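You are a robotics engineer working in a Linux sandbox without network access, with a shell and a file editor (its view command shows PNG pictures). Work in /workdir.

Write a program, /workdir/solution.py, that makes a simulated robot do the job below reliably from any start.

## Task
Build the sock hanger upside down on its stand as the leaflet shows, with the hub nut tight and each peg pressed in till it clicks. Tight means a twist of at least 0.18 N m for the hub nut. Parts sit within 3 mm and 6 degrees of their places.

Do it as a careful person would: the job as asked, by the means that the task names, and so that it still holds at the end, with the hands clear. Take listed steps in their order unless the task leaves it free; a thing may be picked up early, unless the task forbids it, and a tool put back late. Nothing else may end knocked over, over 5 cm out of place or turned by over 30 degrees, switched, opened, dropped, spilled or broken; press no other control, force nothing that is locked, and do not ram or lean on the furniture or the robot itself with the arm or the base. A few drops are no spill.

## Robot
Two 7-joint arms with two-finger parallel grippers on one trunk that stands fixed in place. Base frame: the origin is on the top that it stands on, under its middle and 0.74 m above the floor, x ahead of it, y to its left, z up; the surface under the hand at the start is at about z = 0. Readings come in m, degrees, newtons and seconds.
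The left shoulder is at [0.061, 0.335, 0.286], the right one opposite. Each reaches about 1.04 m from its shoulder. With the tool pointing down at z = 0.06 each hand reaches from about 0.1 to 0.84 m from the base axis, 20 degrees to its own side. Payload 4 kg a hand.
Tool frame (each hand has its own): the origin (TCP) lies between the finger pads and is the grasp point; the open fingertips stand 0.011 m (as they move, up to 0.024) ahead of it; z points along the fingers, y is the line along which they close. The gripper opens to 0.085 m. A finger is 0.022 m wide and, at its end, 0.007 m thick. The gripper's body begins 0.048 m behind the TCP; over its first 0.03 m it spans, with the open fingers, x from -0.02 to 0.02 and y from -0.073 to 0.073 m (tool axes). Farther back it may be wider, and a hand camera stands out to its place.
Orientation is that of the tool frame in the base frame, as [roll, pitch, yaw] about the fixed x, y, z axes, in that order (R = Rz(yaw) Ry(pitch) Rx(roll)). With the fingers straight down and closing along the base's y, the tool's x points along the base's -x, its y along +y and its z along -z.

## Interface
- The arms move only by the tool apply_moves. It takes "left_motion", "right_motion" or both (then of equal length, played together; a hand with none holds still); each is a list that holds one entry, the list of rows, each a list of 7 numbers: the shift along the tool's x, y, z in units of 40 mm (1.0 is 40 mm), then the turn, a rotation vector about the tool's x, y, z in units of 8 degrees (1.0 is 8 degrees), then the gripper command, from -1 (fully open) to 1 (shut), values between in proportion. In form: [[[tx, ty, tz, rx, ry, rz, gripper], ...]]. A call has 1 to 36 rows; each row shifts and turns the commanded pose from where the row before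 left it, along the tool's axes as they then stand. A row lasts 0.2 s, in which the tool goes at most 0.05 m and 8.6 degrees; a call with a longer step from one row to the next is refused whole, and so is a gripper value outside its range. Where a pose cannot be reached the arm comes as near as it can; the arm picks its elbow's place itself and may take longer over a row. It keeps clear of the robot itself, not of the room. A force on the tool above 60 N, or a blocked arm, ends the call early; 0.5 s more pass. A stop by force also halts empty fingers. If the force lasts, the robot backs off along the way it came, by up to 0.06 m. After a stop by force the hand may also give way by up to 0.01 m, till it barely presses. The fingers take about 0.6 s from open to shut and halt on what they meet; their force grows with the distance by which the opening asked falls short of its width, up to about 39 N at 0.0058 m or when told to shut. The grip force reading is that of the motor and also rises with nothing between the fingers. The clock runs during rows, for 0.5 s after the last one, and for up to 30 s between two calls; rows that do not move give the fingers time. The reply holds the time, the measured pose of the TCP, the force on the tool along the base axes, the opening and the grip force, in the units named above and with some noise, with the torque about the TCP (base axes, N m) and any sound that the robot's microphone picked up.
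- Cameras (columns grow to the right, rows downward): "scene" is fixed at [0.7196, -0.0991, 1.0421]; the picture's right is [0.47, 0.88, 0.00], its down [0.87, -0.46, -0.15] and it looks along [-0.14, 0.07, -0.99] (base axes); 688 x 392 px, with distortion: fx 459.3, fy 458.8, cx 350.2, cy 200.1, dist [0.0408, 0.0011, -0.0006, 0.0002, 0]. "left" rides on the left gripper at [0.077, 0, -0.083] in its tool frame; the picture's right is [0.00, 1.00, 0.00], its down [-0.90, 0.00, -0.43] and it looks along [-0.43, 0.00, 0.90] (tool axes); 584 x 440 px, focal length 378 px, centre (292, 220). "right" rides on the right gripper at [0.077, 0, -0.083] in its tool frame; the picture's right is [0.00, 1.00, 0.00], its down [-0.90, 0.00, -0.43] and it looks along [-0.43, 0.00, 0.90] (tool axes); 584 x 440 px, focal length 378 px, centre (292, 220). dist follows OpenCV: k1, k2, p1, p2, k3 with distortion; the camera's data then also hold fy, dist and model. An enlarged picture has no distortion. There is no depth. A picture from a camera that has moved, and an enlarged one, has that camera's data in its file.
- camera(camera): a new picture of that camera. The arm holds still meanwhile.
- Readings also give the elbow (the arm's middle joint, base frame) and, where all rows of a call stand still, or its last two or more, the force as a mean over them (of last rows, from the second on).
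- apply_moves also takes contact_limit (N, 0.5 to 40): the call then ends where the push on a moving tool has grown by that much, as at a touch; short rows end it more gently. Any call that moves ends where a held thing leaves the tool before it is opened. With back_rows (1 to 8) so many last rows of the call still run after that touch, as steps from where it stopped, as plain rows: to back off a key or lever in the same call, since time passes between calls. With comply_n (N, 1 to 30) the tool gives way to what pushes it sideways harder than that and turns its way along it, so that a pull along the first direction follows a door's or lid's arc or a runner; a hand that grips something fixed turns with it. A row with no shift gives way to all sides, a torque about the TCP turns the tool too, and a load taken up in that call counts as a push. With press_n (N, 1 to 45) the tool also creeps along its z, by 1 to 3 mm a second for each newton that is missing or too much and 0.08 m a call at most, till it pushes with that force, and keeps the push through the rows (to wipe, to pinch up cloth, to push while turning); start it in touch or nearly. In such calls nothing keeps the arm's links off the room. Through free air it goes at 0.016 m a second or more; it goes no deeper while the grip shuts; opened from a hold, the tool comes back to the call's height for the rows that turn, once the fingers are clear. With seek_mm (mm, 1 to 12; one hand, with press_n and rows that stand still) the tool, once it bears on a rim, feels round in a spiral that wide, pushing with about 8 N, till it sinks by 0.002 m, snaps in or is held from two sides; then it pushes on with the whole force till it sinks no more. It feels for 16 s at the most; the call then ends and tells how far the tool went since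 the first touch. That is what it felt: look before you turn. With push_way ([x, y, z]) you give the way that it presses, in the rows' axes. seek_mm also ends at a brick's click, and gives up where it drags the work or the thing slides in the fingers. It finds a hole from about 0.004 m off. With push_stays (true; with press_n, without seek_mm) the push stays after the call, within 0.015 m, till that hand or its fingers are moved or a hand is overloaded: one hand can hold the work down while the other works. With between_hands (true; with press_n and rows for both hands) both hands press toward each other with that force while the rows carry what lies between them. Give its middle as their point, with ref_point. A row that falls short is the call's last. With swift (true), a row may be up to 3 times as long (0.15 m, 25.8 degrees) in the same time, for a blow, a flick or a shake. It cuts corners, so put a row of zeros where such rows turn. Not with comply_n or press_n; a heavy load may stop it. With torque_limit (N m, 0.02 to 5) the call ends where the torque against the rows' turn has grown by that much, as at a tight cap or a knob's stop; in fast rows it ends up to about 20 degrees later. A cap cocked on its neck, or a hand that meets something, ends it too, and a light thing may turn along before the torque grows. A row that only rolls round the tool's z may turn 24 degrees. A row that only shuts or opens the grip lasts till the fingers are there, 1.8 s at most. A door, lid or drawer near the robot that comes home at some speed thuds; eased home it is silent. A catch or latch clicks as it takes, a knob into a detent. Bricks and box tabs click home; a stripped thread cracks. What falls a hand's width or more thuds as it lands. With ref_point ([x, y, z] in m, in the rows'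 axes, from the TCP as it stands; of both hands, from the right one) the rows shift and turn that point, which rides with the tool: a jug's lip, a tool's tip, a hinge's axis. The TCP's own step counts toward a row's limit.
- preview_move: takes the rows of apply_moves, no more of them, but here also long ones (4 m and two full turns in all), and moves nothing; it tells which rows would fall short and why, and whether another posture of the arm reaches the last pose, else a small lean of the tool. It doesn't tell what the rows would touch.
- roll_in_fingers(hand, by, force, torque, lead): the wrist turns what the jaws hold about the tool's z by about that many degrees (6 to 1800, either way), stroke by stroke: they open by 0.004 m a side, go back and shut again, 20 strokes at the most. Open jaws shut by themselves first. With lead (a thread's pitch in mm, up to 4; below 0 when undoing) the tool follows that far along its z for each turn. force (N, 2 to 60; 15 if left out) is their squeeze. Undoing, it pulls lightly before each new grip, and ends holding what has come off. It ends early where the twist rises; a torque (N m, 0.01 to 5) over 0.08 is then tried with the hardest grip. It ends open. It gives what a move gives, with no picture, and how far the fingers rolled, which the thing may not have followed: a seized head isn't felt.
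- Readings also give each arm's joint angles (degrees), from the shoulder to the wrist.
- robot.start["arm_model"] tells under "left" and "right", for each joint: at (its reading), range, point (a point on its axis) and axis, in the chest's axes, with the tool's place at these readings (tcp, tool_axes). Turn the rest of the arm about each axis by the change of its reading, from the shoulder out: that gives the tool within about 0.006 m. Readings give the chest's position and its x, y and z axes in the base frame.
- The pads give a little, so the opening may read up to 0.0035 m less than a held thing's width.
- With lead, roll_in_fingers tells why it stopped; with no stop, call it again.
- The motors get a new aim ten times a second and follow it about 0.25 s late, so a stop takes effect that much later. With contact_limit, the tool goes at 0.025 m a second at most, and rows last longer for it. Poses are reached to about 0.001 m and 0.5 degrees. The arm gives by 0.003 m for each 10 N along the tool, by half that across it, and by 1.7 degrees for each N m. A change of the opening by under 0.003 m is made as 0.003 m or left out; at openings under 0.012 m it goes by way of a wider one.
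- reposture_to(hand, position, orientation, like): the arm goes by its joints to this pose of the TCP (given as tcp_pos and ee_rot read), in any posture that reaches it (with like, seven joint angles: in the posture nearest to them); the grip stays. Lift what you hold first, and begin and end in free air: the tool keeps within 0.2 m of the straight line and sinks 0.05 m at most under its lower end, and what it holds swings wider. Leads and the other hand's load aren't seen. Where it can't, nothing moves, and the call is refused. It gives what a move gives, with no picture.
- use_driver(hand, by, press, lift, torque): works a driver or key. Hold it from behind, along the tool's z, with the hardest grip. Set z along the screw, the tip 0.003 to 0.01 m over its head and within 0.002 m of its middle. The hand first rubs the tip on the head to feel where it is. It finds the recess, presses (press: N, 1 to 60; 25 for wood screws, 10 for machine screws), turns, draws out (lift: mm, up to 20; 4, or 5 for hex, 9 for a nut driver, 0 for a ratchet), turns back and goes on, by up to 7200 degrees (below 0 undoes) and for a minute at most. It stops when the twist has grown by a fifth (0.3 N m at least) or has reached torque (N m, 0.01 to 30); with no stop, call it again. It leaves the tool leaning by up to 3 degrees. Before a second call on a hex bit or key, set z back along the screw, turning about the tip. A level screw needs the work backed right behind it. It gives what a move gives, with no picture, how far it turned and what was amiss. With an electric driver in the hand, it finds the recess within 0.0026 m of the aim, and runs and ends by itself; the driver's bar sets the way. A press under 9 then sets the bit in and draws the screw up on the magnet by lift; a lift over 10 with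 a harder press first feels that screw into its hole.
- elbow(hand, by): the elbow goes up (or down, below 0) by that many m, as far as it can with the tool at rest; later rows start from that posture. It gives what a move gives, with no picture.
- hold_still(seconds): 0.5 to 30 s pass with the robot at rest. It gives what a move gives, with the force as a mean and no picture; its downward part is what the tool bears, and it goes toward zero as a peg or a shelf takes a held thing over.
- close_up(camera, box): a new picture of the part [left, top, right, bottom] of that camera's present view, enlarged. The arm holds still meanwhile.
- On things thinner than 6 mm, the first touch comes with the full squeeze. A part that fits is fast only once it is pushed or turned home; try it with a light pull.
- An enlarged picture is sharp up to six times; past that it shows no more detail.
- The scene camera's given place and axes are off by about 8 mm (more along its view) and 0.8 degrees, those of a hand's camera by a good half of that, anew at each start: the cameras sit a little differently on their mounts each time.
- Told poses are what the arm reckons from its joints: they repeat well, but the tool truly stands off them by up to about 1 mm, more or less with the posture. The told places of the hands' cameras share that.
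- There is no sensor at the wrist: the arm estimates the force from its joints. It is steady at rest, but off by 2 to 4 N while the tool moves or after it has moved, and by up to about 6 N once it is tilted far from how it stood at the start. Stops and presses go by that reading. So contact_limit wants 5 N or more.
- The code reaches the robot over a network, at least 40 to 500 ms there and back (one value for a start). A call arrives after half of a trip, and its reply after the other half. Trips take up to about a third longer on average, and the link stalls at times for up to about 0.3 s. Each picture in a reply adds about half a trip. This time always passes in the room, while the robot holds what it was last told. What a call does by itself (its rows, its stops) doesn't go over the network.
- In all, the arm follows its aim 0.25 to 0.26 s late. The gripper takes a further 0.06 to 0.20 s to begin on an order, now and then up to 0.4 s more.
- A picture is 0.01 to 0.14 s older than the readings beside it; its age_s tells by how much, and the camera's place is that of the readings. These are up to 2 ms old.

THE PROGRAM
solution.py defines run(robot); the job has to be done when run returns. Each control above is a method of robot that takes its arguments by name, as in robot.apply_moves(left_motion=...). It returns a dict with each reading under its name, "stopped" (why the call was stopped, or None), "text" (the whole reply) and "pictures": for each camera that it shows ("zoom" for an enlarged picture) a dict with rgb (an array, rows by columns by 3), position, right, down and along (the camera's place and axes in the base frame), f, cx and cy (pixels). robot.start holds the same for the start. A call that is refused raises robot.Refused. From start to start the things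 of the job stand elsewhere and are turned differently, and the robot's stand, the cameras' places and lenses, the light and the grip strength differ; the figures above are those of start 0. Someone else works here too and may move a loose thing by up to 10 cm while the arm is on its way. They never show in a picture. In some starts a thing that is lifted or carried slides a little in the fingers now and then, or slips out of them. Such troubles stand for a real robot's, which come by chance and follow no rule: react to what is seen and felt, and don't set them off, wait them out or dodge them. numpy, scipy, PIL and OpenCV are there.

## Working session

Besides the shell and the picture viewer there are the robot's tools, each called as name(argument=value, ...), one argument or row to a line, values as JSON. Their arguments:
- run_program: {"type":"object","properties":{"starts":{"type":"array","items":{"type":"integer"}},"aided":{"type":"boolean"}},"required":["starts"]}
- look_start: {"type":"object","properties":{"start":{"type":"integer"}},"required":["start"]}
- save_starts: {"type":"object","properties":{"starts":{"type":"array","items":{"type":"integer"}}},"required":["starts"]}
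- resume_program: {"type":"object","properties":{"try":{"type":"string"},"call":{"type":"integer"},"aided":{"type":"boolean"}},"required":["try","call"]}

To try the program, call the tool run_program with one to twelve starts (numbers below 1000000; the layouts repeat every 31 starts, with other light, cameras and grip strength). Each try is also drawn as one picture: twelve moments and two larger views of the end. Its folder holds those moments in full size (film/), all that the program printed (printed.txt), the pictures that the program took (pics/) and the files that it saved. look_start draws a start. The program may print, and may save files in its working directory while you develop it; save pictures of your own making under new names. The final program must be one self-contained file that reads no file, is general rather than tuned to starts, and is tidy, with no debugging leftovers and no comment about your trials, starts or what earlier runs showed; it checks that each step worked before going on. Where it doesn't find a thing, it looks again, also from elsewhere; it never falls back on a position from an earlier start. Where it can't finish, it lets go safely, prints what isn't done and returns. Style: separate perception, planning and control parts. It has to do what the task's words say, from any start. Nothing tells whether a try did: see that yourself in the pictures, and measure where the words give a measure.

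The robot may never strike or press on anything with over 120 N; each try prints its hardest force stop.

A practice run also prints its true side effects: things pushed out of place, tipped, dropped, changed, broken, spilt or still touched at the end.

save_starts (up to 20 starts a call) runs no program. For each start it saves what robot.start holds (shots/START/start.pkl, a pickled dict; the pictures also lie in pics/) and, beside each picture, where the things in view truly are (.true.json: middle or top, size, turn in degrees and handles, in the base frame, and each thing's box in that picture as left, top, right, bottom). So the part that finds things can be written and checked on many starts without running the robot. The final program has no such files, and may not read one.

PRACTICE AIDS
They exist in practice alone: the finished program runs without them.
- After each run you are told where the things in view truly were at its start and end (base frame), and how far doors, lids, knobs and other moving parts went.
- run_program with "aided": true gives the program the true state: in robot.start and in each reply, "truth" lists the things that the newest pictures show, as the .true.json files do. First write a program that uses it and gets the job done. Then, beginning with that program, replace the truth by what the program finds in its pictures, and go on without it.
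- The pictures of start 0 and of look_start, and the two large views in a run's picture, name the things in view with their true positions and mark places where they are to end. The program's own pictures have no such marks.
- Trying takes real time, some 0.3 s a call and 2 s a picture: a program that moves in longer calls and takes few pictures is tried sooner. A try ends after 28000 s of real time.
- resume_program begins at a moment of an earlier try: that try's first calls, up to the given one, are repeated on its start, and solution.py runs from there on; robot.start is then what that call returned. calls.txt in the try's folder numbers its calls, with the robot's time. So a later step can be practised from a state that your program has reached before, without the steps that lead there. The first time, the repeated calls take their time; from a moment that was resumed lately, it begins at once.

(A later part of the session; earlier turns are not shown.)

```bash
cd /workdir; ls; ls runs | tail -20; wc -l src/*; dev/tr 017_start1 275 305 260
```

```text
__pycache__
dev
old
pics
runs
shots
solution.py
src
start0
013_start0
014_start0
015_start1
015_start10
015_start6
015_start7
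015_start8
016_start1
017_start1
fake0
fake1
fake11
fake11t
fake1t
fake3
fake5
fake5t
fake6
fake7
fake9
   229 src/a_geometry.py
   168 src/b_models.py
   399 src/c_perception.py
   385 src/d_planning.py
   215 src/e_control.py
   789 src/f_job.py
  2185 total
282 608.7 put_aside (left)
282 608.7 plan_put_aside -> <507.5 -156.2 39.5 y90.0 t3>
283 611.8 # L mv9 +3.1s <576.4 265.7 361.2 y-5.7 t23> g12.2 F[-1, -1, 0] q2=38 q7=-145 ez0.61 
284 615.1 # L reposture_to position=(0.8059, 0.2692, 0.511) like=(20.4, 31.8, 52.72, 70.22, 92.32, -58.68, -108.4) orientation=(170.4, -66.31, -17.28) +3.3s <805.7 269.3 510.9 y-28.0 t67> g12.2 F[-2, 0, -1] q2=32 q7=-108 ez0.64 
285 615.1 REFUSED reposture_to it found no way there; nothing moved
285 615.1 PRINT Trying again: reposture_to was refused: it found no way there; nothing moved.
285 615.1 put_aside (left)
285 615.1 plan_put_aside -> <507.5 -156.2 39.5 y90.0 t3>
286 616.8 # L mv1 +1.7s <805.7 269.3 510.8 y-28.0 t67> g12.2 F[-2, 0, -1] q2=32 q7=-108 ez0.64 
287 620.0 # L reposture_to position=(0.8495, 0.3984, 0.6201) like=(14.77, 26.62, 38.55, 73.15, 69.75, -22.15, -81.3) orientation=(-127.4, -85.78, -52.87) +3.2s <849.4 398.5 620.5 y-0.2 t88> g12.2 F[-2, -1, 1] q2=26 q7=-80 ez0.66 
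288 620.0 REFUSED reposture_to it found no way there; nothing moved
288 620.0 PRINT Trying again: reposture_to was refused: it found no way there; nothing moved.
288 620.0 PRINT Stopped reposture_to was refused: it found no way there; nothing moved
288 620.0 put_aside (left)
288 620.0 plan_put_aside -> <507.5 -156.2 39.5 y90.0 t3>
289 621.6 # L mv1 +1.6s <849.4 398.4 620.5 y-0.2 t88> g12.2 F[-2, -1, 1] q2=26 q7=-80 ez0.66 
290 621.6 REFUSED reposture_to it found no way there; nothing moved
290 621.6 PRINT While letting go: reposture_to was refused: it found no way there; nothing moved.
290 621.6 put_aside (left)
290 621.6 plan_put_aside -> <507.5 -156.2 39.5 y90.0 t3>
291 623.2 # L mv1 +1.6s <849.4 398.4 620.5 y-0.2 t88> g12.2 F[-2, -1, 1] q2=26 q7=-80 ez0.66 
292 623.2 REFUSED reposture_to it found no way there; nothing moved
292 623.2 PRINT While letting go: reposture_to was refused: it found no way there; nothing moved.
293 648.0 # L mv14 cl=6 +24.8s <853.6 397.2 40.5 y-0.3 t88> g12.2 F[-2, 0, 1] q2=87 q7=-32 ez0.30 stopped=stopped in row 13 (left hand): the arm was blocked (hand on something outside); the commanded pose is now the measured one hardest press of base, trunk or
294 649.3 # L mv2 cl=7 +1.3s <855.6 398.5 44.4 y-0.2 t89> g12.2 F[-2, 0, 1] q2=87 q7=-31 ez0.30 stopped=stopped in row 1 (left hand): the arm was blocked (hand on something outside); the commanded pose is now the measured one hardest press of base, trunk or ar
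294 649.3 feel -> 0.0444
295 650.4 # L mv1 +1.1s <855.8 398.9 45.0 y-0.1 t89> g25.9 F[-2, 0, 1] q2=87 q7=-31 ez0.30 heard=thud hardest press of base, trunk or arm so far=40 N stops so far=2
296 651.7 # L mv2 +1.3s <831.5 398.5 50.6 y-0.1 t89> g25.9 F[-1, 1, 1] q2=87 q7=-31 ez0.30 stopped=stopped in row 2 (left hand): the arm was blocked; the commanded pose is now the measured one heard=thud hardest press of base, trunk or arm so far=40 N stops so
297 652.8 # L mv2 +1.1s <829.5 398.2 46.4 y-0.2 t90> g25.9 F[4, 1, 3] q2=87 q7=-32 ez0.31 hardest press of base, trunk or arm so far=40 N stops so far=3
298 655.2 # L mv8 +2.4s <828.4 398.3 358.7 y-0.2 t89> g25.9 F[-1, 1, 0] q2=48 q7=-40 ez0.56 hardest press of base, trunk or arm so far=40 N stops so far=3
299 657.9 # L reposture_to position=(0.8128, 0.4713, 0.3164) like=(16.2, 38.92, 36.6, 97.82, 11.93, -22.45, -29.62) orientation=(-171, -70.66, 7.132) +2.7s <812.4 471.2 316.7 y16.7 t71> g25.9 F[-2, 1, 1] q2=39 q7=-27 ez0.61 hardest press of base, trunk or arm 
300 660.6 # L reposture_to position=(0.741, 0.4664, 0.285) like=(10.8, 29.95, 24.4, 92.55, 7.95, 13.7, -19.75) orientation=(-173.5, -47.57, 15.53) +2.7s <740.7 466.0 284.8 y15.4 t48> g25.9 F[-1, 0, 1] q2=30 q7=-19 ez0.65 hardest press of base, trunk or arm so 
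301 663.3 # L reposture_to position=(0.6223, 0.4033, 0.2978) like=(5.4, 20.98, 12.2, 87.28, 3.975, 49.85, -9.875) orientation=(-175.3, -23.12, 12.11) +2.7s <622.0 403.1 298.1 y12.1 t24> g25.9 F[-1, 1, 1] q2=21 q7=-10 ez0.68 hardest press of base, trunk or arm 
302 666.0 # L reposture_to position=(0.461, 0.3287, 0.3657) like=(0, 12, 0, 82, 0, 86, 0) orientation=(180, 0.008994, 0.004863) +2.7s <460.4 328.9 366.0 y0.1 t0> g25.9 F[-1, 2, 0] q2=12 q7=0 ez0.70 hardest press of base, trunk or arm so far=40 N stops so far=3
303 667.9 # L mv6 +1.9s <450.3 419.7 329.8 y40.1 t0> g25.9 F[-1, -1, 1] q2=13 q7=-24 ez0.70 hardest press of base, trunk or arm so far=40 N stops so far=3
```

```bash
cd /workdir; cat src/a_geometry.py src/d_planning.py
```

```text
"""Build the sock hanger on its stand: four arms, the hub nut, four yellow and four red pegs.

Arms are laid on the hub pins and the nut is screwed down by one hand. Each peg is picked up
by one hand and passed to the other, which holds it end on and presses it in.

Parts of this file: geometry, models, perception, planning, control and the job itself.
Poses are 4 x 4 matrices; lengths are in m unless marked as mm; angles are in degrees.
"""
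import itertools
from collections import deque
from contextlib import suppress
from dataclasses import dataclass, field
from functools import lru_cache

import cv2
import numpy as np
from scipy.ndimage import gaussian_filter1d
from scipy.spatial import ConvexHull
from scipy.spatial.transform import Rotation

# =============================================================================
# Geometry
# =============================================================================

MM = 0.001
UP = np.array([0.0, 0.0, 1.0])
SAME = np.eye(4)


def unit(v):
    v = np.asarray(v, float)
    return v / np.maximum(np.linalg.norm(v, axis=-1, keepdims=True), 1e-12)


def pose(position=(0, 0, 0), axes=None):
    result = np.eye(4)
    result[:3, 3] = position
    if axes is not None:
        result[:3, :3] = axes
    return result


def shift(x=0.0, y=0.0, z=0.0):
    return pose((x, y, z))


def turn(axis, degrees):
    """Rotation about the x, y or z axis."""
    result = np.eye(4)
    i, j = {"x": (1, 2), "y": (2, 0), "z": (0, 1)}[axis]
    cos, sin = np.cos(np.radians(degrees)), np.sin(np.radians(degrees))
    result[[i, i, j, j], [i, j, i, j]] = cos, -sin, sin, cos
    return result


def twist(six):
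    """Pose from a shift and a rotation vector in degrees."""
    return pose(six[:3], Rotation.from_rotvec(six[3:6], degrees=True).as_matrix())


def untwist(a):
    return np.concatenate([a[:3, 3], Rotation.from_matrix(a[:3, :3]).as_rotvec(degrees=True)])


def frame(position, z, x):
    """Pose with the given z axis and an x axis as near as can be to x."""
    z = unit(z)
    x = unit(np.asarray(x, float) - z * np.dot(x, z))
    return pose(position, np.column_stack([x, np.cross(z, x), z]))


def inverse(a):
    return np.linalg.inv(a)


def apply(a, points):
    return np.asarray(points, float) @ a[:3, :3].T + a[:3, 3]


def heading(degrees):
    return np.array([np.cos(np.radians(degrees)), np.sin(np.radians(degrees)), 0.0])


def yaw_of(v):
    return float(np.degrees(np.arctan2(v[1], v[0])))


def wrap(degrees, period=360.0):
    return (degrees + period / 2) % period - period / 2


def flat_pose(position, yaw):
    return pose(position) @ turn("z", yaw)


def tool_down(position, yaw):
    return frame(position, -UP, heading(yaw))


def distance(a, b):
    return float(np.linalg.norm(a[:3, 3] - b[:3, 3]))


def spacing_on_plan(a, b):
    return float(np.linalg.norm(a[:2, 3] - b[:2, 3]))


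def angle(a, b):
    """Degrees between the orientations of two poses."""
    return float(np.degrees(np.arccos(np.clip(((a[:3, :3] * b[:3, :3]).sum() - 1) / 2, -1, 1))))


def angle_between(u, v):
    return float(np.degrees(np.arccos(np.clip(unit(u) @ unit(v), -1, 1))))


def ramp(values, low, high):
    return np.clip((values - low) / (high - low), 0, 1)


def box(x0, x1, y0, y1, z0, z1):
    """Corners of a box given in mm."""
    return np.array(list(itertools.product((x0, x1), (y0, y1), (z0, z1))), float) * MM


def lathe(*profile, x=0.0, y=0.0, sides=24):
    """Corners of a convex round body about an upright axis, from (radius, z) pairs in mm."""
    t = np.linspace(0, 2 * np.pi, sides, endpoint=False)
    return np.vstack([np.column_stack([x + r * np.cos(t), y + r * np.sin(t), np.full(sides, z)])
                      for r, z in profile]) * MM


def prism(half_width, *outline):
    """Corners of a body that extends along x, from (y, z) pairs in mm."""
    return np.array([(x, y, z) for x in (-half_width, half_width) for y, z in outline]) * MM


def fourfold(corners):
    return [apply(turn("z", 90 * k), corners) for k in range(4)]


def padded(tables):
    """Stacks tables of unequal length by repeating their rows."""
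    length = max(len(table) for table in tables)
    return np.array([np.resize(table, (length, table.shape[1])) for table in tables])


class Solid:
    """A set of convex bodies, kept as corners and face planes."""

    def __init__(self, corners, planes=None):
        if planes is None:
            planes = [np.unique(ConvexHull(body).equations.round(7), axis=0) for body in corners]
        self.corners = corners if isinstance(corners, np.ndarray) else padded(corners)
        self.planes = planes if isinstance(planes, np.ndarray) else padded(planes)

    @staticmethod
    def union(solids):
        return Solid([body for s in solids for body in s.corners], [body for s in solids for body in s.planes])

    def some(self, which):
        return Solid(self.corners[which], self.planes[which])

    def ranges(self, points):
        """For each body and point, a lower bound of their distance."""
        return (self.planes[..., :3] @ np.reshape(points, (-1, 3)).T + self.planes[..., 3:]).max(axis=1)

    def near(self, point, radius):
        return self.some(self.ranges(point)[:, 0] < radius)

    def at(self, place):
        normals = self.planes[..., :3] @ place[:3, :3].T
        offsets = self.planes[..., 3] - normals @ place[:3, 3]
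        return Solid(apply(place, self.corners), np.dstack([normals, offsets]))

    def beyond(self, other):
        """For each pair of bodies, how far the other's lies outside the best face of this one's."""
        heights = self.planes[..., :3].reshape(-1, 3) @ other.corners.reshape(-1, 3).T
        heights = heights.reshape(self.planes.shape[:2] + other.corners.shape[:2]).min(axis=3)
        return (heights + self.planes[..., 3:]).max(axis=1)

    def gap(self, other):
        """A lower bound of the distance between two solids; below 0 where they overlap."""
        if not len(self.corners):
            return np.inf
        return float(np.maximum(self.beyond(other), other.beyond(self).T).min())

    def hides(self, points, eye):
        """Which of the points lie behind or inside one of the bodies, as seen from eye."""
        normals = self.planes[..., :3]
        height = normals @ points.T + self.planes[..., 3:] + 0.1 * MM
        slope = normals @ (eye - points).T
        reach = -height / np.where(np.abs(slope) < 1e-12, 1e-12, slope)
        enter = np.where(slope < 0, reach, 0.0).max(axis=1)
        leave = np.where(slope >= 0, reach, 1.0).min(axis=1)
        return (np.maximum(enter, 0) < np.minimum(leave, 1)).any(axis=0)


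class Shape:
    """The edges of convex bodies and of bores in them (x, y, z, radius in mm, and facing)."""

    def __init__(self, bodies, bores=(), spacing=1.0 * MM):
        self.solid, self.spacing, edges = Solid(bodies), spacing, []
        for corners in bodies:
            hull = ConvexHull(corners)
            normals = hull.equations[:, :3]
            for i, others in enumerate(hull.neighbors):
                for k, j in enumerate(others):
                    if j > i and normals[i] @ normals[j] < 0.9999:
                        a, b = corners[np.delete(hull.simplices[i], k)]
                        edges.append((a, b, normals[i], normals[j]))
        for x, y, z, radius, facing in bores:
            rim = lathe((radius, z), x=x, y=y, sides=16)
            edges += [(a, b, facing * UP, -facing * UP) for a, b in zip(rim, np.roll(rim, 1, axis=0))]
        self.starts, self.ends, self.normals_a, self.normals_b = np.transpose(edges, (1, 0, 2))

    def visible_edges(self, eye):
        """Points and directions along the outlines and sharp edges that show from eye."""
        ways = unit(eye - (self.starts + self.ends) / 2)
        cos_a, cos_b = (self.normals_a * ways).sum(1), (self.normals_b * ways).sum(1)
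        smooth = (self.normals_a * self.normals_b).sum(1) > 0.9
        shown = np.flatnonzero(np.where(smooth, cos_a * cos_b < 0, np.maximum(cos_a, cos_b) > 0.25))
        spans = self.ends[shown] - self.starts[shown]
        counts = np.ceil(np.linalg.norm(spans, axis=1) / self.spacing).astype(int)
        which = np.repeat(np.arange(len(shown)), counts)
        share = (np.arange(len(which)) - (np.cumsum(counts) - counts)[which] + 0.5) / counts[which]
        points = self.starts[shown][which] + spans[which] * share[:, None]
        seen = ~self.solid.hides(points, eye)
        return points[seen], unit(spans)[which][seen]


# =============================================================================
# Planning
# =============================================================================

STANDOFF = 28 * MM
RELEASE, RECEIVE = 14 * MM, 18 * MM
HIGH = 0.36


@dataclass
class Bench:
    """What is known of the table: where things stand, what lies loose and what is fitted."""

    board: np.ndarray
    leaflet: np.ndarray
    hub: np.ndarray
    loose: list = field(default_factory=list)
    fitted: dict = field(default_factory=dict)

    def ground(self):
        return GROUND.at(self.board)

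    def screens(self):
        """What stands up from the table and may hide a part."""
        return [STAND.at(self.board), EASEL.at(self.leaflet)]

    def fixed(self):
        return Solid.union([self.ground(), TRUNK] + self.screens() + self.fitted_solids())

    def obstacles(self, but=None):
        return Solid.union([self.fixed()] + [part.solid() for part in self.loose if part is not but])

    def seat(self, kind, index):
        if kind in PEG_HOLES:
            return peg_seat(self.fitted[ARM, index].pose, kind)
        return seat_on(self.hub, kind, index)

    def hanger_yaw(self):
        """How far the hub is turned from its stand, counterclockwise."""
        return wrap(yaw_of(self.hub[:3, 0]) - yaw_of((self.board @ HUB_ON_BOARD)[:3, 0]), 90)

    def hub_slack(self):
        """How far the hub can still turn the way that the nut is tightened."""
        return self.hanger_yaw() + HUB_PLAY

    def lacking(self, kind):
        return kind.count - sum(part.kind is kind for part in self.fitted.values())

    def fitted_solids(self, but=()):
        return [part.solid() for part in self.fitted.values() if part.kind not in but and part not in but]

    def move_board(self, change):
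        self.board = change @ self.board
        for part in self.loose:
            part.pose = change @ part.pose

    def move_hanger(self, change):
        self.hub = change @ self.hub
        for part in self.fitted.values():
            part.pose = change @ part.pose

    def move_arms(self, places):
        """Takes the fastened arms, by their numbers, to the given places; the rest of the hanger follows."""
        changes = [inverse(self.hub) @ place @ inverse(self.fitted[ARM, index].pose) @ self.hub
                   for index, place in places.items()]
        self.move_hanger(self.hub @ twist(np.mean([untwist(change) for change in changes], axis=0)) @ inverse(self.hub))
        for index, place in places.items():
            change = place @ inverse(self.fitted[ARM, index].pose)
            for kind in (ARM, *PEG_HOLES):
                if (kind, index) in self.fitted:
                    self.fitted[kind, index].pose = change @ self.fitted[kind, index].pose

    def note(self, view, found):
        """Takes the parts found in a view in place of those that it should have shown."""
        screens = self.screens() + self.fitted_solids()

        def in_full_view(part):
            points = apply(part.level_frame(), np.outer((-0.4, 0, 0.4), (part.kind.footprint[0], 0, 0)))
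            return view.shows(points, screens).all() and angle_between(view.eye - points[1], UP) < 45

        kept = [part for part in self.loose if not in_full_view(part)]
        new = [part for part in found if in_full_view(part) or not any(
            old.kind is part.kind and spacing_on_plan(old.pose, part.pose) < 40 * MM for old in kept)]
        self.loose = [part for part in kept + new if self.lacking(part.kind)]


class Reach:
    """Where one arm can bring its tool with the elbow up, and how its last joint then stands."""

    def __init__(self, start, side):
        model, chest = start["arm_model"][side], pose(start["chest position"], np.transpose(start["chest axes"]))
        self.zeros, self.points = np.array(model["at"]), apply(chest, model["point"])
        self.axes = unit(model["axis"]) @ chest[:3, :3].T
        self.tool_zero = chest @ pose(model["tcp"], np.transpose(model["tool_axes"]))
        self.shoulder = self.points[1]
        links = np.diff([*self.points[[1, 3, 5]], self.tool_zero[:3, 3]], axis=0)
        self.upper, self.fore, self.hand = np.linalg.norm(links, axis=1)
        wrist_axis, roll_axis = self.axes[5:] @ self.tool_zero[:3, :3]
        self.roll_sense = np.sign(roll_axis[2])
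        self.roll_zero = self.zeros[6] + self.roll_sense * yaw_of(wrist_axis)

    def tool_at(self, joints):
        """The tool's pose at the given joint angles."""
        moved = SAME
        for point, axis, by in zip(self.points, self.axes, joints - self.zeros):
            moved = moved @ twist([*point, *axis * by]) @ pose(-point)
        return moved @ self.tool_zero

    def joints_at(self, tool):
        """Places of the elbow and the wrist."""
        wrist = tool[:3, 3] - self.hand * tool[:3, 2]
        span, way = np.linalg.norm(wrist - self.shoulder), unit(wrist - self.shoulder)
        along = (span ** 2 + self.upper ** 2 - self.fore ** 2) / (2 * span)
        rise = np.sqrt(max(self.upper ** 2 - along ** 2, 0.0))
        return self.shoulder + along * way + rise * unit(UP - way * way[2]), wrist

    def strain(self, tool):
        """0 for an easy pose, up to 1 at the limit of the arm. A nearly straight wrist, which may flip, counts too."""
        elbow, wrist = self.joints_at(tool)
        span = np.linalg.norm(wrist - self.shoulder) / (self.upper + self.fore)
        bend = angle_between(wrist - elbow, tool[:3, 2])
        return float(max(ramp(span, 0.86, 0.98), ramp(span, 0.48, 0.37), ramp(bend, 95, 115), 0.9 * ramp(bend, 35, 15)))

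    def roll(self, tool):
        elbow, wrist = self.joints_at(tool)
        return wrap(self.roll_zero - self.roll_sense * yaw_of(np.cross(wrist - elbow, tool[:3, 2]) @ tool[:3, :3]))

    def effort(self, tool, roll_now):
        """A cost for going to a pose: its strain, the way to roll and a last joint near its limit."""
        strain, roll = self.strain(tool), self.roll(tool)
        return np.inf if strain >= 1 else 2 * strain + abs(roll - roll_now) / 180 + 1.5 * ramp(abs(roll), 140, 175)

    def extra_roll(self, start, goal, roll_now):
        """A whole turn, if the last joint cannot take the short way round from start to goal; else 0."""
        rolls = [self.roll(tool) for tool in [start] + glide(start, goal)]
        roll = roll_now + wrap(np.diff(rolls)).sum()
        return -360 * self.roll_sense * round((roll - rolls[-1]) / 360) * (abs(roll) > 168)


def glide(start, goal, extra_roll=0.0, step=48 * MM, most_turn=8.4):
    """Poses, one for each row, on the straight way from start to goal."""
    swing = unit(np.cross(start[:3, 2], goal[:3, 2])) * angle_between(start[:3, 2], goal[:3, 2])
    roll = yaw_of(goal[:3, 0] @ (twist([0, 0, 0, *swing]) @ start)[:3, :3]) + extra_roll
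    count = int(np.ceil(max(distance(start, goal) / step, np.hypot(np.linalg.norm(swing), roll) / most_turn, 1)))
    return [pose(start[:3, 3] + share * (goal - start)[:3, 3],
                 (twist([0, 0, 0, *swing * share]) @ start @ turn("z", roll * share))[:3, :3])
            for share in np.arange(1, count + 1) / count]


def at_height(tool, height):
    return shift(z=max(height - tool[2, 3], 0.0)) @ tool


def plan_route(start, goal, body, obstacles, reach, roll_now):
    """Poses from start to goal that keep the body (given in the tool's frame) off the obstacles.

    The way is straight if it can be; else it backs out, crosses at some height and comes in again.
    """
    def clearance(tool):
        return obstacles.near(tool[:3, 3], 0.4).gap(body.at(tool))

    at_start, at_goal = clearance(start), clearance(goal)

    def shortfall(tool):
        wanted = min(18 * MM, at_start + 0.15 * distance(tool, start), at_goal + 0.15 * distance(tool, goal))
        return max(wanted - 1.5 * MM - clearance(tool), 5 * MM * (reach.strain(tool) >= 1), 0.0)

    options, extra_roll = [], reach.extra_roll(start, goal, roll_now)
    for out, back, height in itertools.product((0, 0.05, 0.11), (0, 0.05, 0.11), (-1, 0, 0.16, 0.2, 0.25, 0.31, HIGH)):
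        first, last = start @ shift(z=-out), goal @ shift(z=-back)
        height = height if height < 0 else max(height, first[2, 3], last[2, 3])
        corners = [start, first, at_height(first, height), at_height(last, height), last, goal]
        options.append([leg for leg in zip(corners, corners[1:], (0, 0, extra_roll, 0, 0))
                        if leg[2] or not np.allclose(leg[0], leg[1], atol=1e-5)])
    best, least = [], np.inf
    for legs in sorted(options, key=lambda legs: sum(distance(a, b) + 0.03 for a, b, _ in legs)):
        worst = 0.0
        for tool in (tool for leg in legs for tool in glide(*leg, step=24 * MM)):
            worst = max(worst, shortfall(tool))
            if worst >= least:
                break
        if worst < least:
            best, least = legs, worst
        if least == 0:
            break
    return [tool for leg in best for tool in glide(*leg) + [leg[1]]] or [goal]


def plan_look(spot, yaws, reach, roll_now, bench, rise=0.12):
    """A tool pose from which the hand camera sees a spot, or None. The first yaws are preferred."""
    obstacles = bench.obstacles()
    screens = Solid.union(bench.screens() + bench.fitted_solids())
    around = spot + np.array([(0, 0, 0)] + [0.025 * heading(yaw) for yaw in range(0, 360, 60)])
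    toward_shoulder = unit((reach.shoulder - spot) * [1, 1, 0])
    options = []
    for (rank, yaw), higher, lean in itertools.product(enumerate(yaws), (0, 0.04, 0.08, 0.13), (0, 20)):
        way = unit(-UP - np.tan(np.radians(lean)) * toward_shoulder)
        tool = frame(spot - way * (rise + higher), way, heading(yaw))
        hidden = screens.hides(around, (tool @ CAMERA_ON_TOOL)[:3, 3]).mean()
        options.append((reach.effort(tool, roll_now) + 0.7 * (rank // 2) + 15 * higher + lean / 15 + 4 * hidden, tool))
    return next((tool for cost, tool in sorted(options, key=lambda option: option[0])
                 if cost < np.inf and obstacles.gap(gripper(FULL_OPENING).at(tool)) > 15 * MM), None)


# ----- Grasps -----

@dataclass
class Grasp:
    tool: np.ndarray
    opening: float
    load: Load
    cost: float


def grip_sites(part):
    """Where the jaws may be laid on a part: a frame (z into it, y across it), the width, a cost."""
    place = part.pose
    if part.kind is NUT:
        site, width = (tool_down((0, 0, 9 * MM), 0), NUT.width) if place[2, 2] > 0 else (shift(z=2 * MM), 58 * MM)
        return [(place @ site @ turn("z", yaw), width, 0.0) for yaw in range(0, 180, 30)]
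    length, usual_top, other_top = (0, 2, 1) if part.kind is ARM else (2, 0, 1)
    top = usual_top if abs(place[2, usual_top]) > abs(place[2, other_top]) else other_top
    middle = frame(place[:3, 3], -np.sign(place[2, top]) * place[:3, top], place[:3, length])
    if part.kind is ARM:
        width = ARM.width if top == usual_top else 12 * MM
        return [(middle @ shift(x=x * MM, z=-1 * MM), width, abs(x) / 30) for x in (0, 12, -12, 26, -26, 40, -40, 54, -54)]
    width = part.kind.width if top == usual_top else 15 * MM
    across = [(middle @ shift(x=x * MM), width, abs(x - 7) / 15) for x in (7, 3, 10, -4, -12, -20, -28)]
    lengthwise = [(middle @ turn("z", 90) @ shift(x=x * MM), 2 * PEG_HALF_LENGTH, 5 + abs(x) / 6) for x in (0, 4, -4, 7, -7)]
    return across + lengthwise + [(middle @ shift(x=27 * MM), 16.5 * MM, 3.0)]


def is_ready(load):
    """Whether a part is held so that it can be fitted."""
    most_shift, most_tilt = load.kind.leeway
    offsets = [load.in_hand @ grip for grip in load.kind.grips]
    return any(np.hypot(*offset[:2, 3]) <= most_shift and abs(offset[2, 3]) <= most_shift + 3 * MM
               and angle_between(offset[:3, 2], UP) <= most_tilt and abs(offset[1, 2]) < 0.12 and offset[0, 0] > 0.8
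               for offset in offsets)


def taking_poses(load):
    """Poses, in the holding tool's frame, from which the other hand can take the load ready to be fitted."""
    holder = Solid.union([gripper(load.width), gripper(load.width + RELEASE)])
    taker = Solid.union([gripper(load.kind.width), gripper(load.kind.width + RECEIVE)])
    options = []
    for tool in (load.in_hand @ grip for grip in load.kind.grips):
        if (angle_between(tool[:3, 2], UP) > 50 and all(angle(tool, option) > 1 for option in options)
                and holder.gap(taker.at(tool)) > 0.5 * MM):
            options.append(tool)
    return options


def detour_cost(load):
    """What a hold costs in further handling."""
    if is_ready(load):
        return 0.0
    if taking_poses(load):
        return 0.0 if load.kind in PEG_HOLES else 6.0
    return 9.0


def plan_grasp(part, obstacles, reach, roll_now, failed=(), judge=detour_cost, most_cost=np.inf):
    """The best grasp of a loose part that leaves the fingers some room, or None.

    The tool may pitch about its closing line, and lean across a narrow part. A peg then rolls
    into line with the pads; an arm does not.
    """
    obstacles = obstacles.near(part.pose[:3, 3], 0.25)
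    with_part = Solid.union([obstacles, part.solid()])
    stances = []
    for (site, width, cost), flip, pitch, lean in itertools.product(
            grip_sites(part), (0, 180), (0, 14, -14, 28, -28), (0, 10, -10, 19, -19)):
        if lean and width > ARM.width:
            continue
        tilted = turn("y", pitch) @ shift(z=-fingertip(width))
        stance, as_held = (site @ turn("z", flip) @ turn("x", by) @ tilted for by in (lean, lean * (part.kind is ARM)))
        cost += abs(pitch) / 14 + abs(lean) / 6 + angle_between(stance[:3, 2], -UP) / 30 + reach.effort(stance, roll_now)
        cost += 3 * sum(distance(stance, tool) < 9 * MM and angle(stance, tool) < 8 for tool in failed)
        stances.append((cost, stance, inverse(as_held) @ part.pose, width))
    best = None
    for cost, stance, in_hand, width in sorted(stances, key=lambda option: option[0]):
        if cost >= most_cost:
            break
        if obstacles.gap(gripper(width + 4 * MM).at(shift(z=4 * MM) @ stance @ shift(z=-1.5 * MM))) < 1.2 * MM:
            continue
        cost += judge(Load(part.kind, shift(z=-4 * MM) @ in_hand, width))
        for depth, slack in itertools.product((4.5, 2.5, 0.5, -1.5), (14, 9, 6, 4)):
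            total = cost + (4.5 - depth) ** 2 / 12
            if total + (5 - min(slack / 2, 5)) ** 2 / 2 >= most_cost:
                continue
            tool, opening = stance @ shift(z=depth * MM), width + slack * MM
            jaws = gripper(opening)
            room = min(with_part.gap(jaws.at(shift(z=4 * MM) @ tool)) / MM, 5.0)
            total += (5 - room) ** 2 / 2
            if (room >= 1.2 and total < most_cost and obstacles.gap(gripper(width).at(tool)) > 0.5 * MM
                    and all(with_part.gap(jaws.at(tool @ shift(z=-back * MM))) > 0.5 * MM for back in (0, 15, 35, 60))):
                best, most_cost = Grasp(tool, opening, Load(part.kind, shift(z=-depth * MM) @ in_hand, width), total), total
    return best


def beyond_board(point, board):
    """How far a point lies outside the board's outline; below 0 inside."""
    return float((np.abs(apply(inverse(board), point))[:2] - SLAB.max(axis=0)[:2]).max())


def plan_drag(part, bench, reach, roll_now):
    """Where to set the shut fingers on a hemmed-in part, and the shift that draws it clear; or None."""
    level, solid = part.level_frame(), part.solid()
    fixed, obstacles = bench.fixed().near(level[:3, 3], 0.35), bench.obstacles(but=part).near(level[:3, 3], 0.35)
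    sides = obstacles.some(obstacles.corners[..., 2].max(axis=1) > solid.corners[..., 2].min() + 5 * MM)
    snug = min(fixed.gap(solid.at(shift(z=3 * MM))), 0.0) - 0.5 * MM
    pulls = []
    for yaw, length in itertools.product(range(0, 360, 15), (14, 30, 50, 75)):
        pull = heading(yaw) * length * MM
        outside = beyond_board(level[:3, 3] + pull, bench.board)
        if (outside < max(22 * MM, beyond_board(level[:3, 3], bench.board)) and all(
                fixed.gap(solid.at(pose(pull * share + 3 * MM * UP))) > snug for share in (0.15, 0.3, 0.5, 0.75, 1))):
            freedom = min(sides.gap(solid.at(pose(pull))), 50 * MM) / MM
            pulls.append((length / 8 - freedom + 25 * ramp(outside, -25 * MM, 10 * MM), pull))
    top = min(solid.corners[..., 2].max(), level[2, 3] + 15 * MM) - level[2, 3]
    touches = []
    for along, yaw, axis, lean in itertools.product((0, 0.2, -0.2), range(0, 360, 30), "xy", range(-45, 46, 15)):
        tool = tool_down(apply(level, (along * part.kind.footprint[0], 0, top)), yaw) @ turn(axis, lean)
        lowest_edge = -np.sign(tool[2, :2].round(3)) * (11 * MM, 7 * MM)
        tool = tool @ shift(*-lowest_edge, -fingertip(0))
        touches.append((reach.effort(tool, roll_now) + abs(lean) / 10 + 4 * abs(along), tool))

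    def is_clear(*tools):
        return all(fixed.gap(gripper(0).at(shift(z=4 * MM) @ tool)) > 3 * MM for tool in tools)

    tools = list(itertools.islice((tool for cost, tool in sorted(touches, key=lambda option: option[0])
                                   if cost < np.inf and is_clear(tool, tool @ shift(z=-STANDOFF))), 30))
    return next(((tool, pull) for _, pull in sorted(pulls, key=lambda option: option[0])[:16] for tool in tools
                 if is_clear(*(pose(pull * share) @ tool for share in (1, 0.5, 0.2)))), None)


def plan_put_aside(load, bench, reach, roll_now, next_reaches):
    """A tool pose that lays the load on a free spot of the board, where one of next_reaches gets it; or None."""
    obstacles = Solid.union([bench.obstacles(), HANGER.at(bench.board @ HUB_ON_BOARD)])
    sides = obstacles.some(obstacles.corners[..., 2].max(axis=1) > bench.board[2, 3] + BOARD_TOP + 4 * MM)
    hold = min((turn("x", over) @ lie @ inverse(load.in_hand) for over in (0, 180) for lie in load.kind.lies),
               key=lambda tool: round(tool[2, 2], 3))
    if angle_between(hold[:3, 2], -UP) > 45:
        # A part that is held end on is set down aslant, so that it comes to lie flat.
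        holds = [tool_down((0, 0, 0), 0) @ turn("y", by) @ shift(*-load.in_hand[:3, 3]) for by in (-45, 45)]
        hold = min(holds, key=lambda tool: np.ptp(load.kind.solid.at(tool @ load.in_hand).corners[..., 2])
                   - 0.005 * tool[2, 0])
    solid = load.kind.solid.at(hold @ load.in_hand)
    rise = BOARD_TOP - solid.corners[..., 2].min()
    spots = apply(bench.board, [(x, y, rise) for x in np.arange(-0.3, 0.31, 0.02) for y in np.arange(-0.12, 0.121, 0.02)])
    options = []
    for spot in spots[sides.ranges(spots).min(axis=0) > 18 * MM]:
        next_strain = min(other.strain(tool_down(spot, 0)) for other in next_reaches)
        for place in (flat_pose(spot, yaw) for yaw in range(0, 360, 45)):
            cost = reach.effort(place @ hold, roll_now) + 2 * next_strain + 20 * (next_strain > 0.9)
            if cost < np.inf:
                cost += 8 * ramp(sides.near(spot, 0.12).gap(solid.at(place)), 50 * MM, 0)
                options.append((cost + 4 * ramp(beyond_board(spot, bench.board), -75 * MM, -25 * MM) ** 2, place @ hold))
    jaws = gripper(min(load.width + RELEASE, FULL_OPENING))
    return next((tool for _, tool in sorted(options, key=lambda option: option[0])
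                 if all(sides.gap(jaws.at(tool @ shift(z=-back))) > 6 * MM for back in (0, 0.03, 0.06))), None)


def plan_handover(load, giver, taker, giver_roll, taker_roll, here, bench):
    """The giver's tool pose and the taker's relative to it, low over the board; or None.

    The two tools form a V, each on the side of its own shoulder.
    """
    obstacles = bench.obstacles()
    giving = Solid.union([gripper(load.width + RELEASE), load.kind.solid.at(load.in_hand)])
    taking = gripper(load.kind.width + RECEIVE)
    options = []
    for other in taking_poses(load):
        vee = frame(load.in_hand[:3, 3], unit(UP + other[:3, 2] + [1e-3, 0, 0]), UP - other[:3, 2])
        for along, height, swing in itertools.product((-0.22, -0.11, 0, 0.11, 0.22), (0.1, 0.15, 0.2, 0.25), (0, 25, -25)):
            place = tool_down(apply(bench.board, (along, 0, height)), yaw_of(taker.shoulder - giver.shoulder) + swing)
            tool = place @ inverse(vee)
            cost = giver.effort(tool, giver_roll) + taker.effort(tool @ other, taker_roll)
            options.append((cost + 8 * height + 4 * spacing_on_plan(place, here) + abs(swing) / 40, tool, other))
    return next(((tool, other) for cost, tool, other in sorted(options, key=lambda option: option[0])
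                 if cost < np.inf and all(obstacles.gap(body.at(place @ shift(z=-back))) > 20 * MM for back in (0, 0.07)
                                          for body, place in ((giving, tool), (taking, tool @ other)))), None)
```

```bash
cd /workdir; cat src/e_control.py
```

```text
# =============================================================================
# Control
# =============================================================================

class Mishap(Exception):
    """A step went wrong in a way that another attempt may mend."""


class Lost(Mishap):
    """The hanger does not show where it was thought to be."""


class UpsideDown(Exception):
    """A peg sinks home without a click: its arm, whose faces look alike, lies the wrong way up."""

    def __init__(self, index):
        super().__init__(f"arm {index + 1} lies upside down")
        self.index = index


class Unfinished(Exception):
    """The job cannot be finished."""


class Link:
    """The robot's controls and its newest readings."""

    def __init__(self, robot):
        self.robot, self.readings, self.sounds = robot, dict(robot.start), ""

    def call(self, control, **arguments):
        try:
            reply = getattr(self.robot, control)(**arguments)
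        except self.robot.Refused as refusal:
            raise Mishap(f"{control} was refused: {refusal}") from refusal
        self.readings.update(reply)
        self.sounds += str(reply.get("heard") or "")
        return reply

    def heard_click(self):
        """Whether something has clicked home since this was last asked."""
        sounds, self.sounds = self.sounds, ""
        return "snap" in sounds or "click" in sounds


class Hand:
    """One arm with its gripper and camera. aim is the pose that it was last told to take."""

    ROW_SHIFT, ROW_TURN, MOST_ROWS = 40 * MM, 8.0, 36
    GIVE = 0.55 * MM  # for each newton
    REST_POSTURE = (0, 12, 0, 82, 0, 86, 0)

    def __init__(self, link, side):
        self.link, self.side = link, side
        self.reach = Reach(link.robot.start, side)
        self.lens = View(link.robot.start["pictures"][side])
        self.correction = SAME
        self.aim, self.opening, self.load = self.tool, self.gap, None

    def reading(self, name):
        return self.link.readings[f"{self.side}_{name}"]

    @property
    def tool(self):
        return pose(self.reading("tcp_pos"), Rotation.from_euler("xyz", self.reading("ee_rot"), degrees=True).as_matrix())

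    @property
    def gap(self):
        return min(self.reading("finger_gap"), FULL_OPENING)

    @property
    def joints(self):
        return self.reading("joint angles")

    @property
    def roll(self):
        return self.joints[6]

    def held(self):
        return Part(self.load.kind, self.tool @ self.load.in_hand)

    def body(self):
        """The gripper and its load, in the tool's frame."""
        if self.load:
            return Solid.union([gripper(self.load.width), self.load.kind.solid.at(self.load.in_hand)])
        return Solid.union([gripper(self.gap), gripper(self.opening)])

    # ----- Pictures -----

    def view(self):
        return View(self.link.call("camera", camera=self.side)["pictures"][self.side], self.correction, self.gap)

    def zoom(self, points, margin=12 * MM):
        """An enlarged picture that holds the points."""
        local = apply(inverse(self.tool @ CAMERA_ON_TOOL @ self.correction), np.reshape(points, (-1, 3)))
        pixels, size = self.lens.pixels(local), np.array(self.lens.tones.shape[1::-1])
        spans = np.ptp(pixels, axis=0) + 2 * margin * self.lens.focal / max(local[:, 2].min(), 0.05)
        half = size / 2 * np.clip((spans / size).max(), 1 / 5, 1)
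        middle = np.clip((pixels.min(axis=0) + pixels.max(axis=0)) / 2, half, size - half)
        frame_box = [int(value) for value in (*(middle - half), *(middle + half))]
        picture = self.link.call("close_up", camera=self.side, box=frame_box)["pictures"]["zoom"]
        return View(picture, self.correction, self.gap)

    # ----- Motion -----

    def play(self, poses, **options):
        """Runs the tool through the poses, one row each. Returns why it stopped early, or None."""
        scale = [self.ROW_SHIFT] * 3 + [self.ROW_TURN] * 3
        rows = [[*(untwist(inverse(before) @ after) / scale).tolist(), float(1 - 2 * self.opening / FULL_OPENING)]
                for before, after in zip([self.aim] + poses, poses)]
        for first in range(0, len(rows), self.MOST_ROWS):
            last = min(first + self.MOST_ROWS, len(rows))
            stopped = self.link.call("apply_moves", **{f"{self.side}_motion": [rows[first:last]]}, **options)["stopped"]
            self.aim = self.tool if stopped else poses[last - 1]
            if self.load and self.gap < 3 * MM:
                raise Mishap(f"the {self.load.kind.name} slipped out of the {self.side} hand")
            if stopped:
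                return stopped
        return None

    def is_at(self, goal, most_shift=2.5 * MM, most_turn=1.5):
        return distance(self.tool, goal) < most_shift and angle(self.tool, goal) < most_turn

    def slide(self, goal, exact=False):
        """A short straight move through free air."""
        for _ in range(3 if exact else 2):
            self.play(glide(self.aim, goal) + [goal])
            if self.is_at(goal, 0.6 * MM, 0.8) if exact else self.is_at(goal):
                return
            self.aim = self.tool
        if not self.is_at(goal, 5 * MM, 3):
            raise Mishap(f"the {self.side} hand was held up")

    def travel(self, goal, obstacles, opening=None):
        """A move on a planned route. An arm with a flipped shoulder or wrist, or one that falls short, unwinds."""
        if opening is not None:
            if abs(opening - self.gap) > 3 * MM and obstacles.gap(gripper(opening).at(self.aim)) < 4 * MM:
                self.slide(self.aim @ shift(z=-50 * MM))
            self.opening = opening
        for attempt in range(4):
            if attempt == 2 or self.joints[1] < -10 or self.joints[5] < 0:
                self.unwind(obstacles)
            self.play(plan_route(self.aim, goal, self.body(), obstacles, self.reach, self.roll))
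            if self.is_at(goal):
                return
            self.aim = self.tool
        raise Mishap(f"the {self.side} hand cannot get to its place")

    def unwind(self, obstacles):
        """Rises, then goes by the joints, step by step, to the usual posture."""
        off_the_stop = -60 * np.sign(self.roll) * self.reach.roll_sense * (abs(self.roll) > 150)
        top = at_height(self.aim, HIGH) @ turn("z", off_the_stop)
        self.play(plan_route(self.aim, top, self.body(), obstacles, self.reach, 0.0))
        for joints in np.linspace(self.joints, self.REST_POSTURE, 5)[1:]:
            tool = self.reach.tool_at(joints)
            self.link.call("reposture_to", hand=self.side, position=tool[:3, 3].tolist(), like=joints.tolist(),
                           orientation=Rotation.from_matrix(tool[:3, :3]).as_euler("xyz", degrees=True).tolist())
            self.aim = self.tool

    def feel(self, goal, near_enough=2 * MM):
        """Goes toward goal until it touches something. Returns how far it stayed short."""
        way = unit(goal[:3, 3] - self.aim[:3, 3])
        for limit in (6, 7):
            stopped = self.play(glide(self.aim, goal) + [goal], contact_limit=limit)
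            short = float((goal - self.tool)[:3, 3] @ way)
            if not stopped or short < near_enough:
                break
        return short

    def press(self, force, way):
        """Pushes along a direction, then eases off. Returns whether something was heard to click home."""
        unloaded = np.array(self.reading("ft_force"))
        self.play([self.aim] * 8, press_n=force, push_way=(way @ self.aim[:3, :3]).tolist())
        for _ in range(3):
            push = float((unloaded - self.reading("ft_force")) @ way)
            if push < 3:
                break
            self.aim = self.tool
            self.play(glide(self.aim, pose(-way * push * self.GIVE) @ self.aim))
        self.aim = self.tool
        return self.link.heard_click()

    def wipe(self, pull, force):
        """Bears down on what it touches and draws it along."""
        rows = [self.aim] * 3 + glide(self.aim, pose(pull) @ self.aim, step=5 * MM)
        self.play(rows, press_n=force, push_way=(-UP @ self.aim[:3, :3]).tolist())
        self.aim = self.tool

    def turn_against(self, degrees, torque):
        """Turns about the tool's axis until the twist has grown by torque. Returns whether it did."""
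        return bool(self.play(glide(self.aim, self.aim @ turn("z", degrees), most_turn=2), torque_limit=torque))

    # ----- Fingers -----

    def screw(self, degrees, torque):
        """Rolls the nut along its thread, stroke by stroke. Returns why it stopped early, or an empty text."""
        reply = self.link.call("roll_in_fingers", hand=self.side, by=degrees, torque=torque,
                               lead=float(np.copysign(THREAD_PITCH_MM, degrees)))
        self.aim, self.opening = self.tool, self.gap
        return reply["stopped"] or ""

    def set_opening(self, opening):
        self.opening = float(np.clip(opening, 0, FULL_OPENING))
        self.play([self.aim])

    def shut_on(self, width):
        """Shuts the jaws. Returns whether something of about that width is between them."""
        self.set_opening(0)
        return abs(self.gap - width) < 3.5 * MM + 0.1 * width

    def release(self):
        self.load = None
        self.set_opening(self.gap + RELEASE)
```

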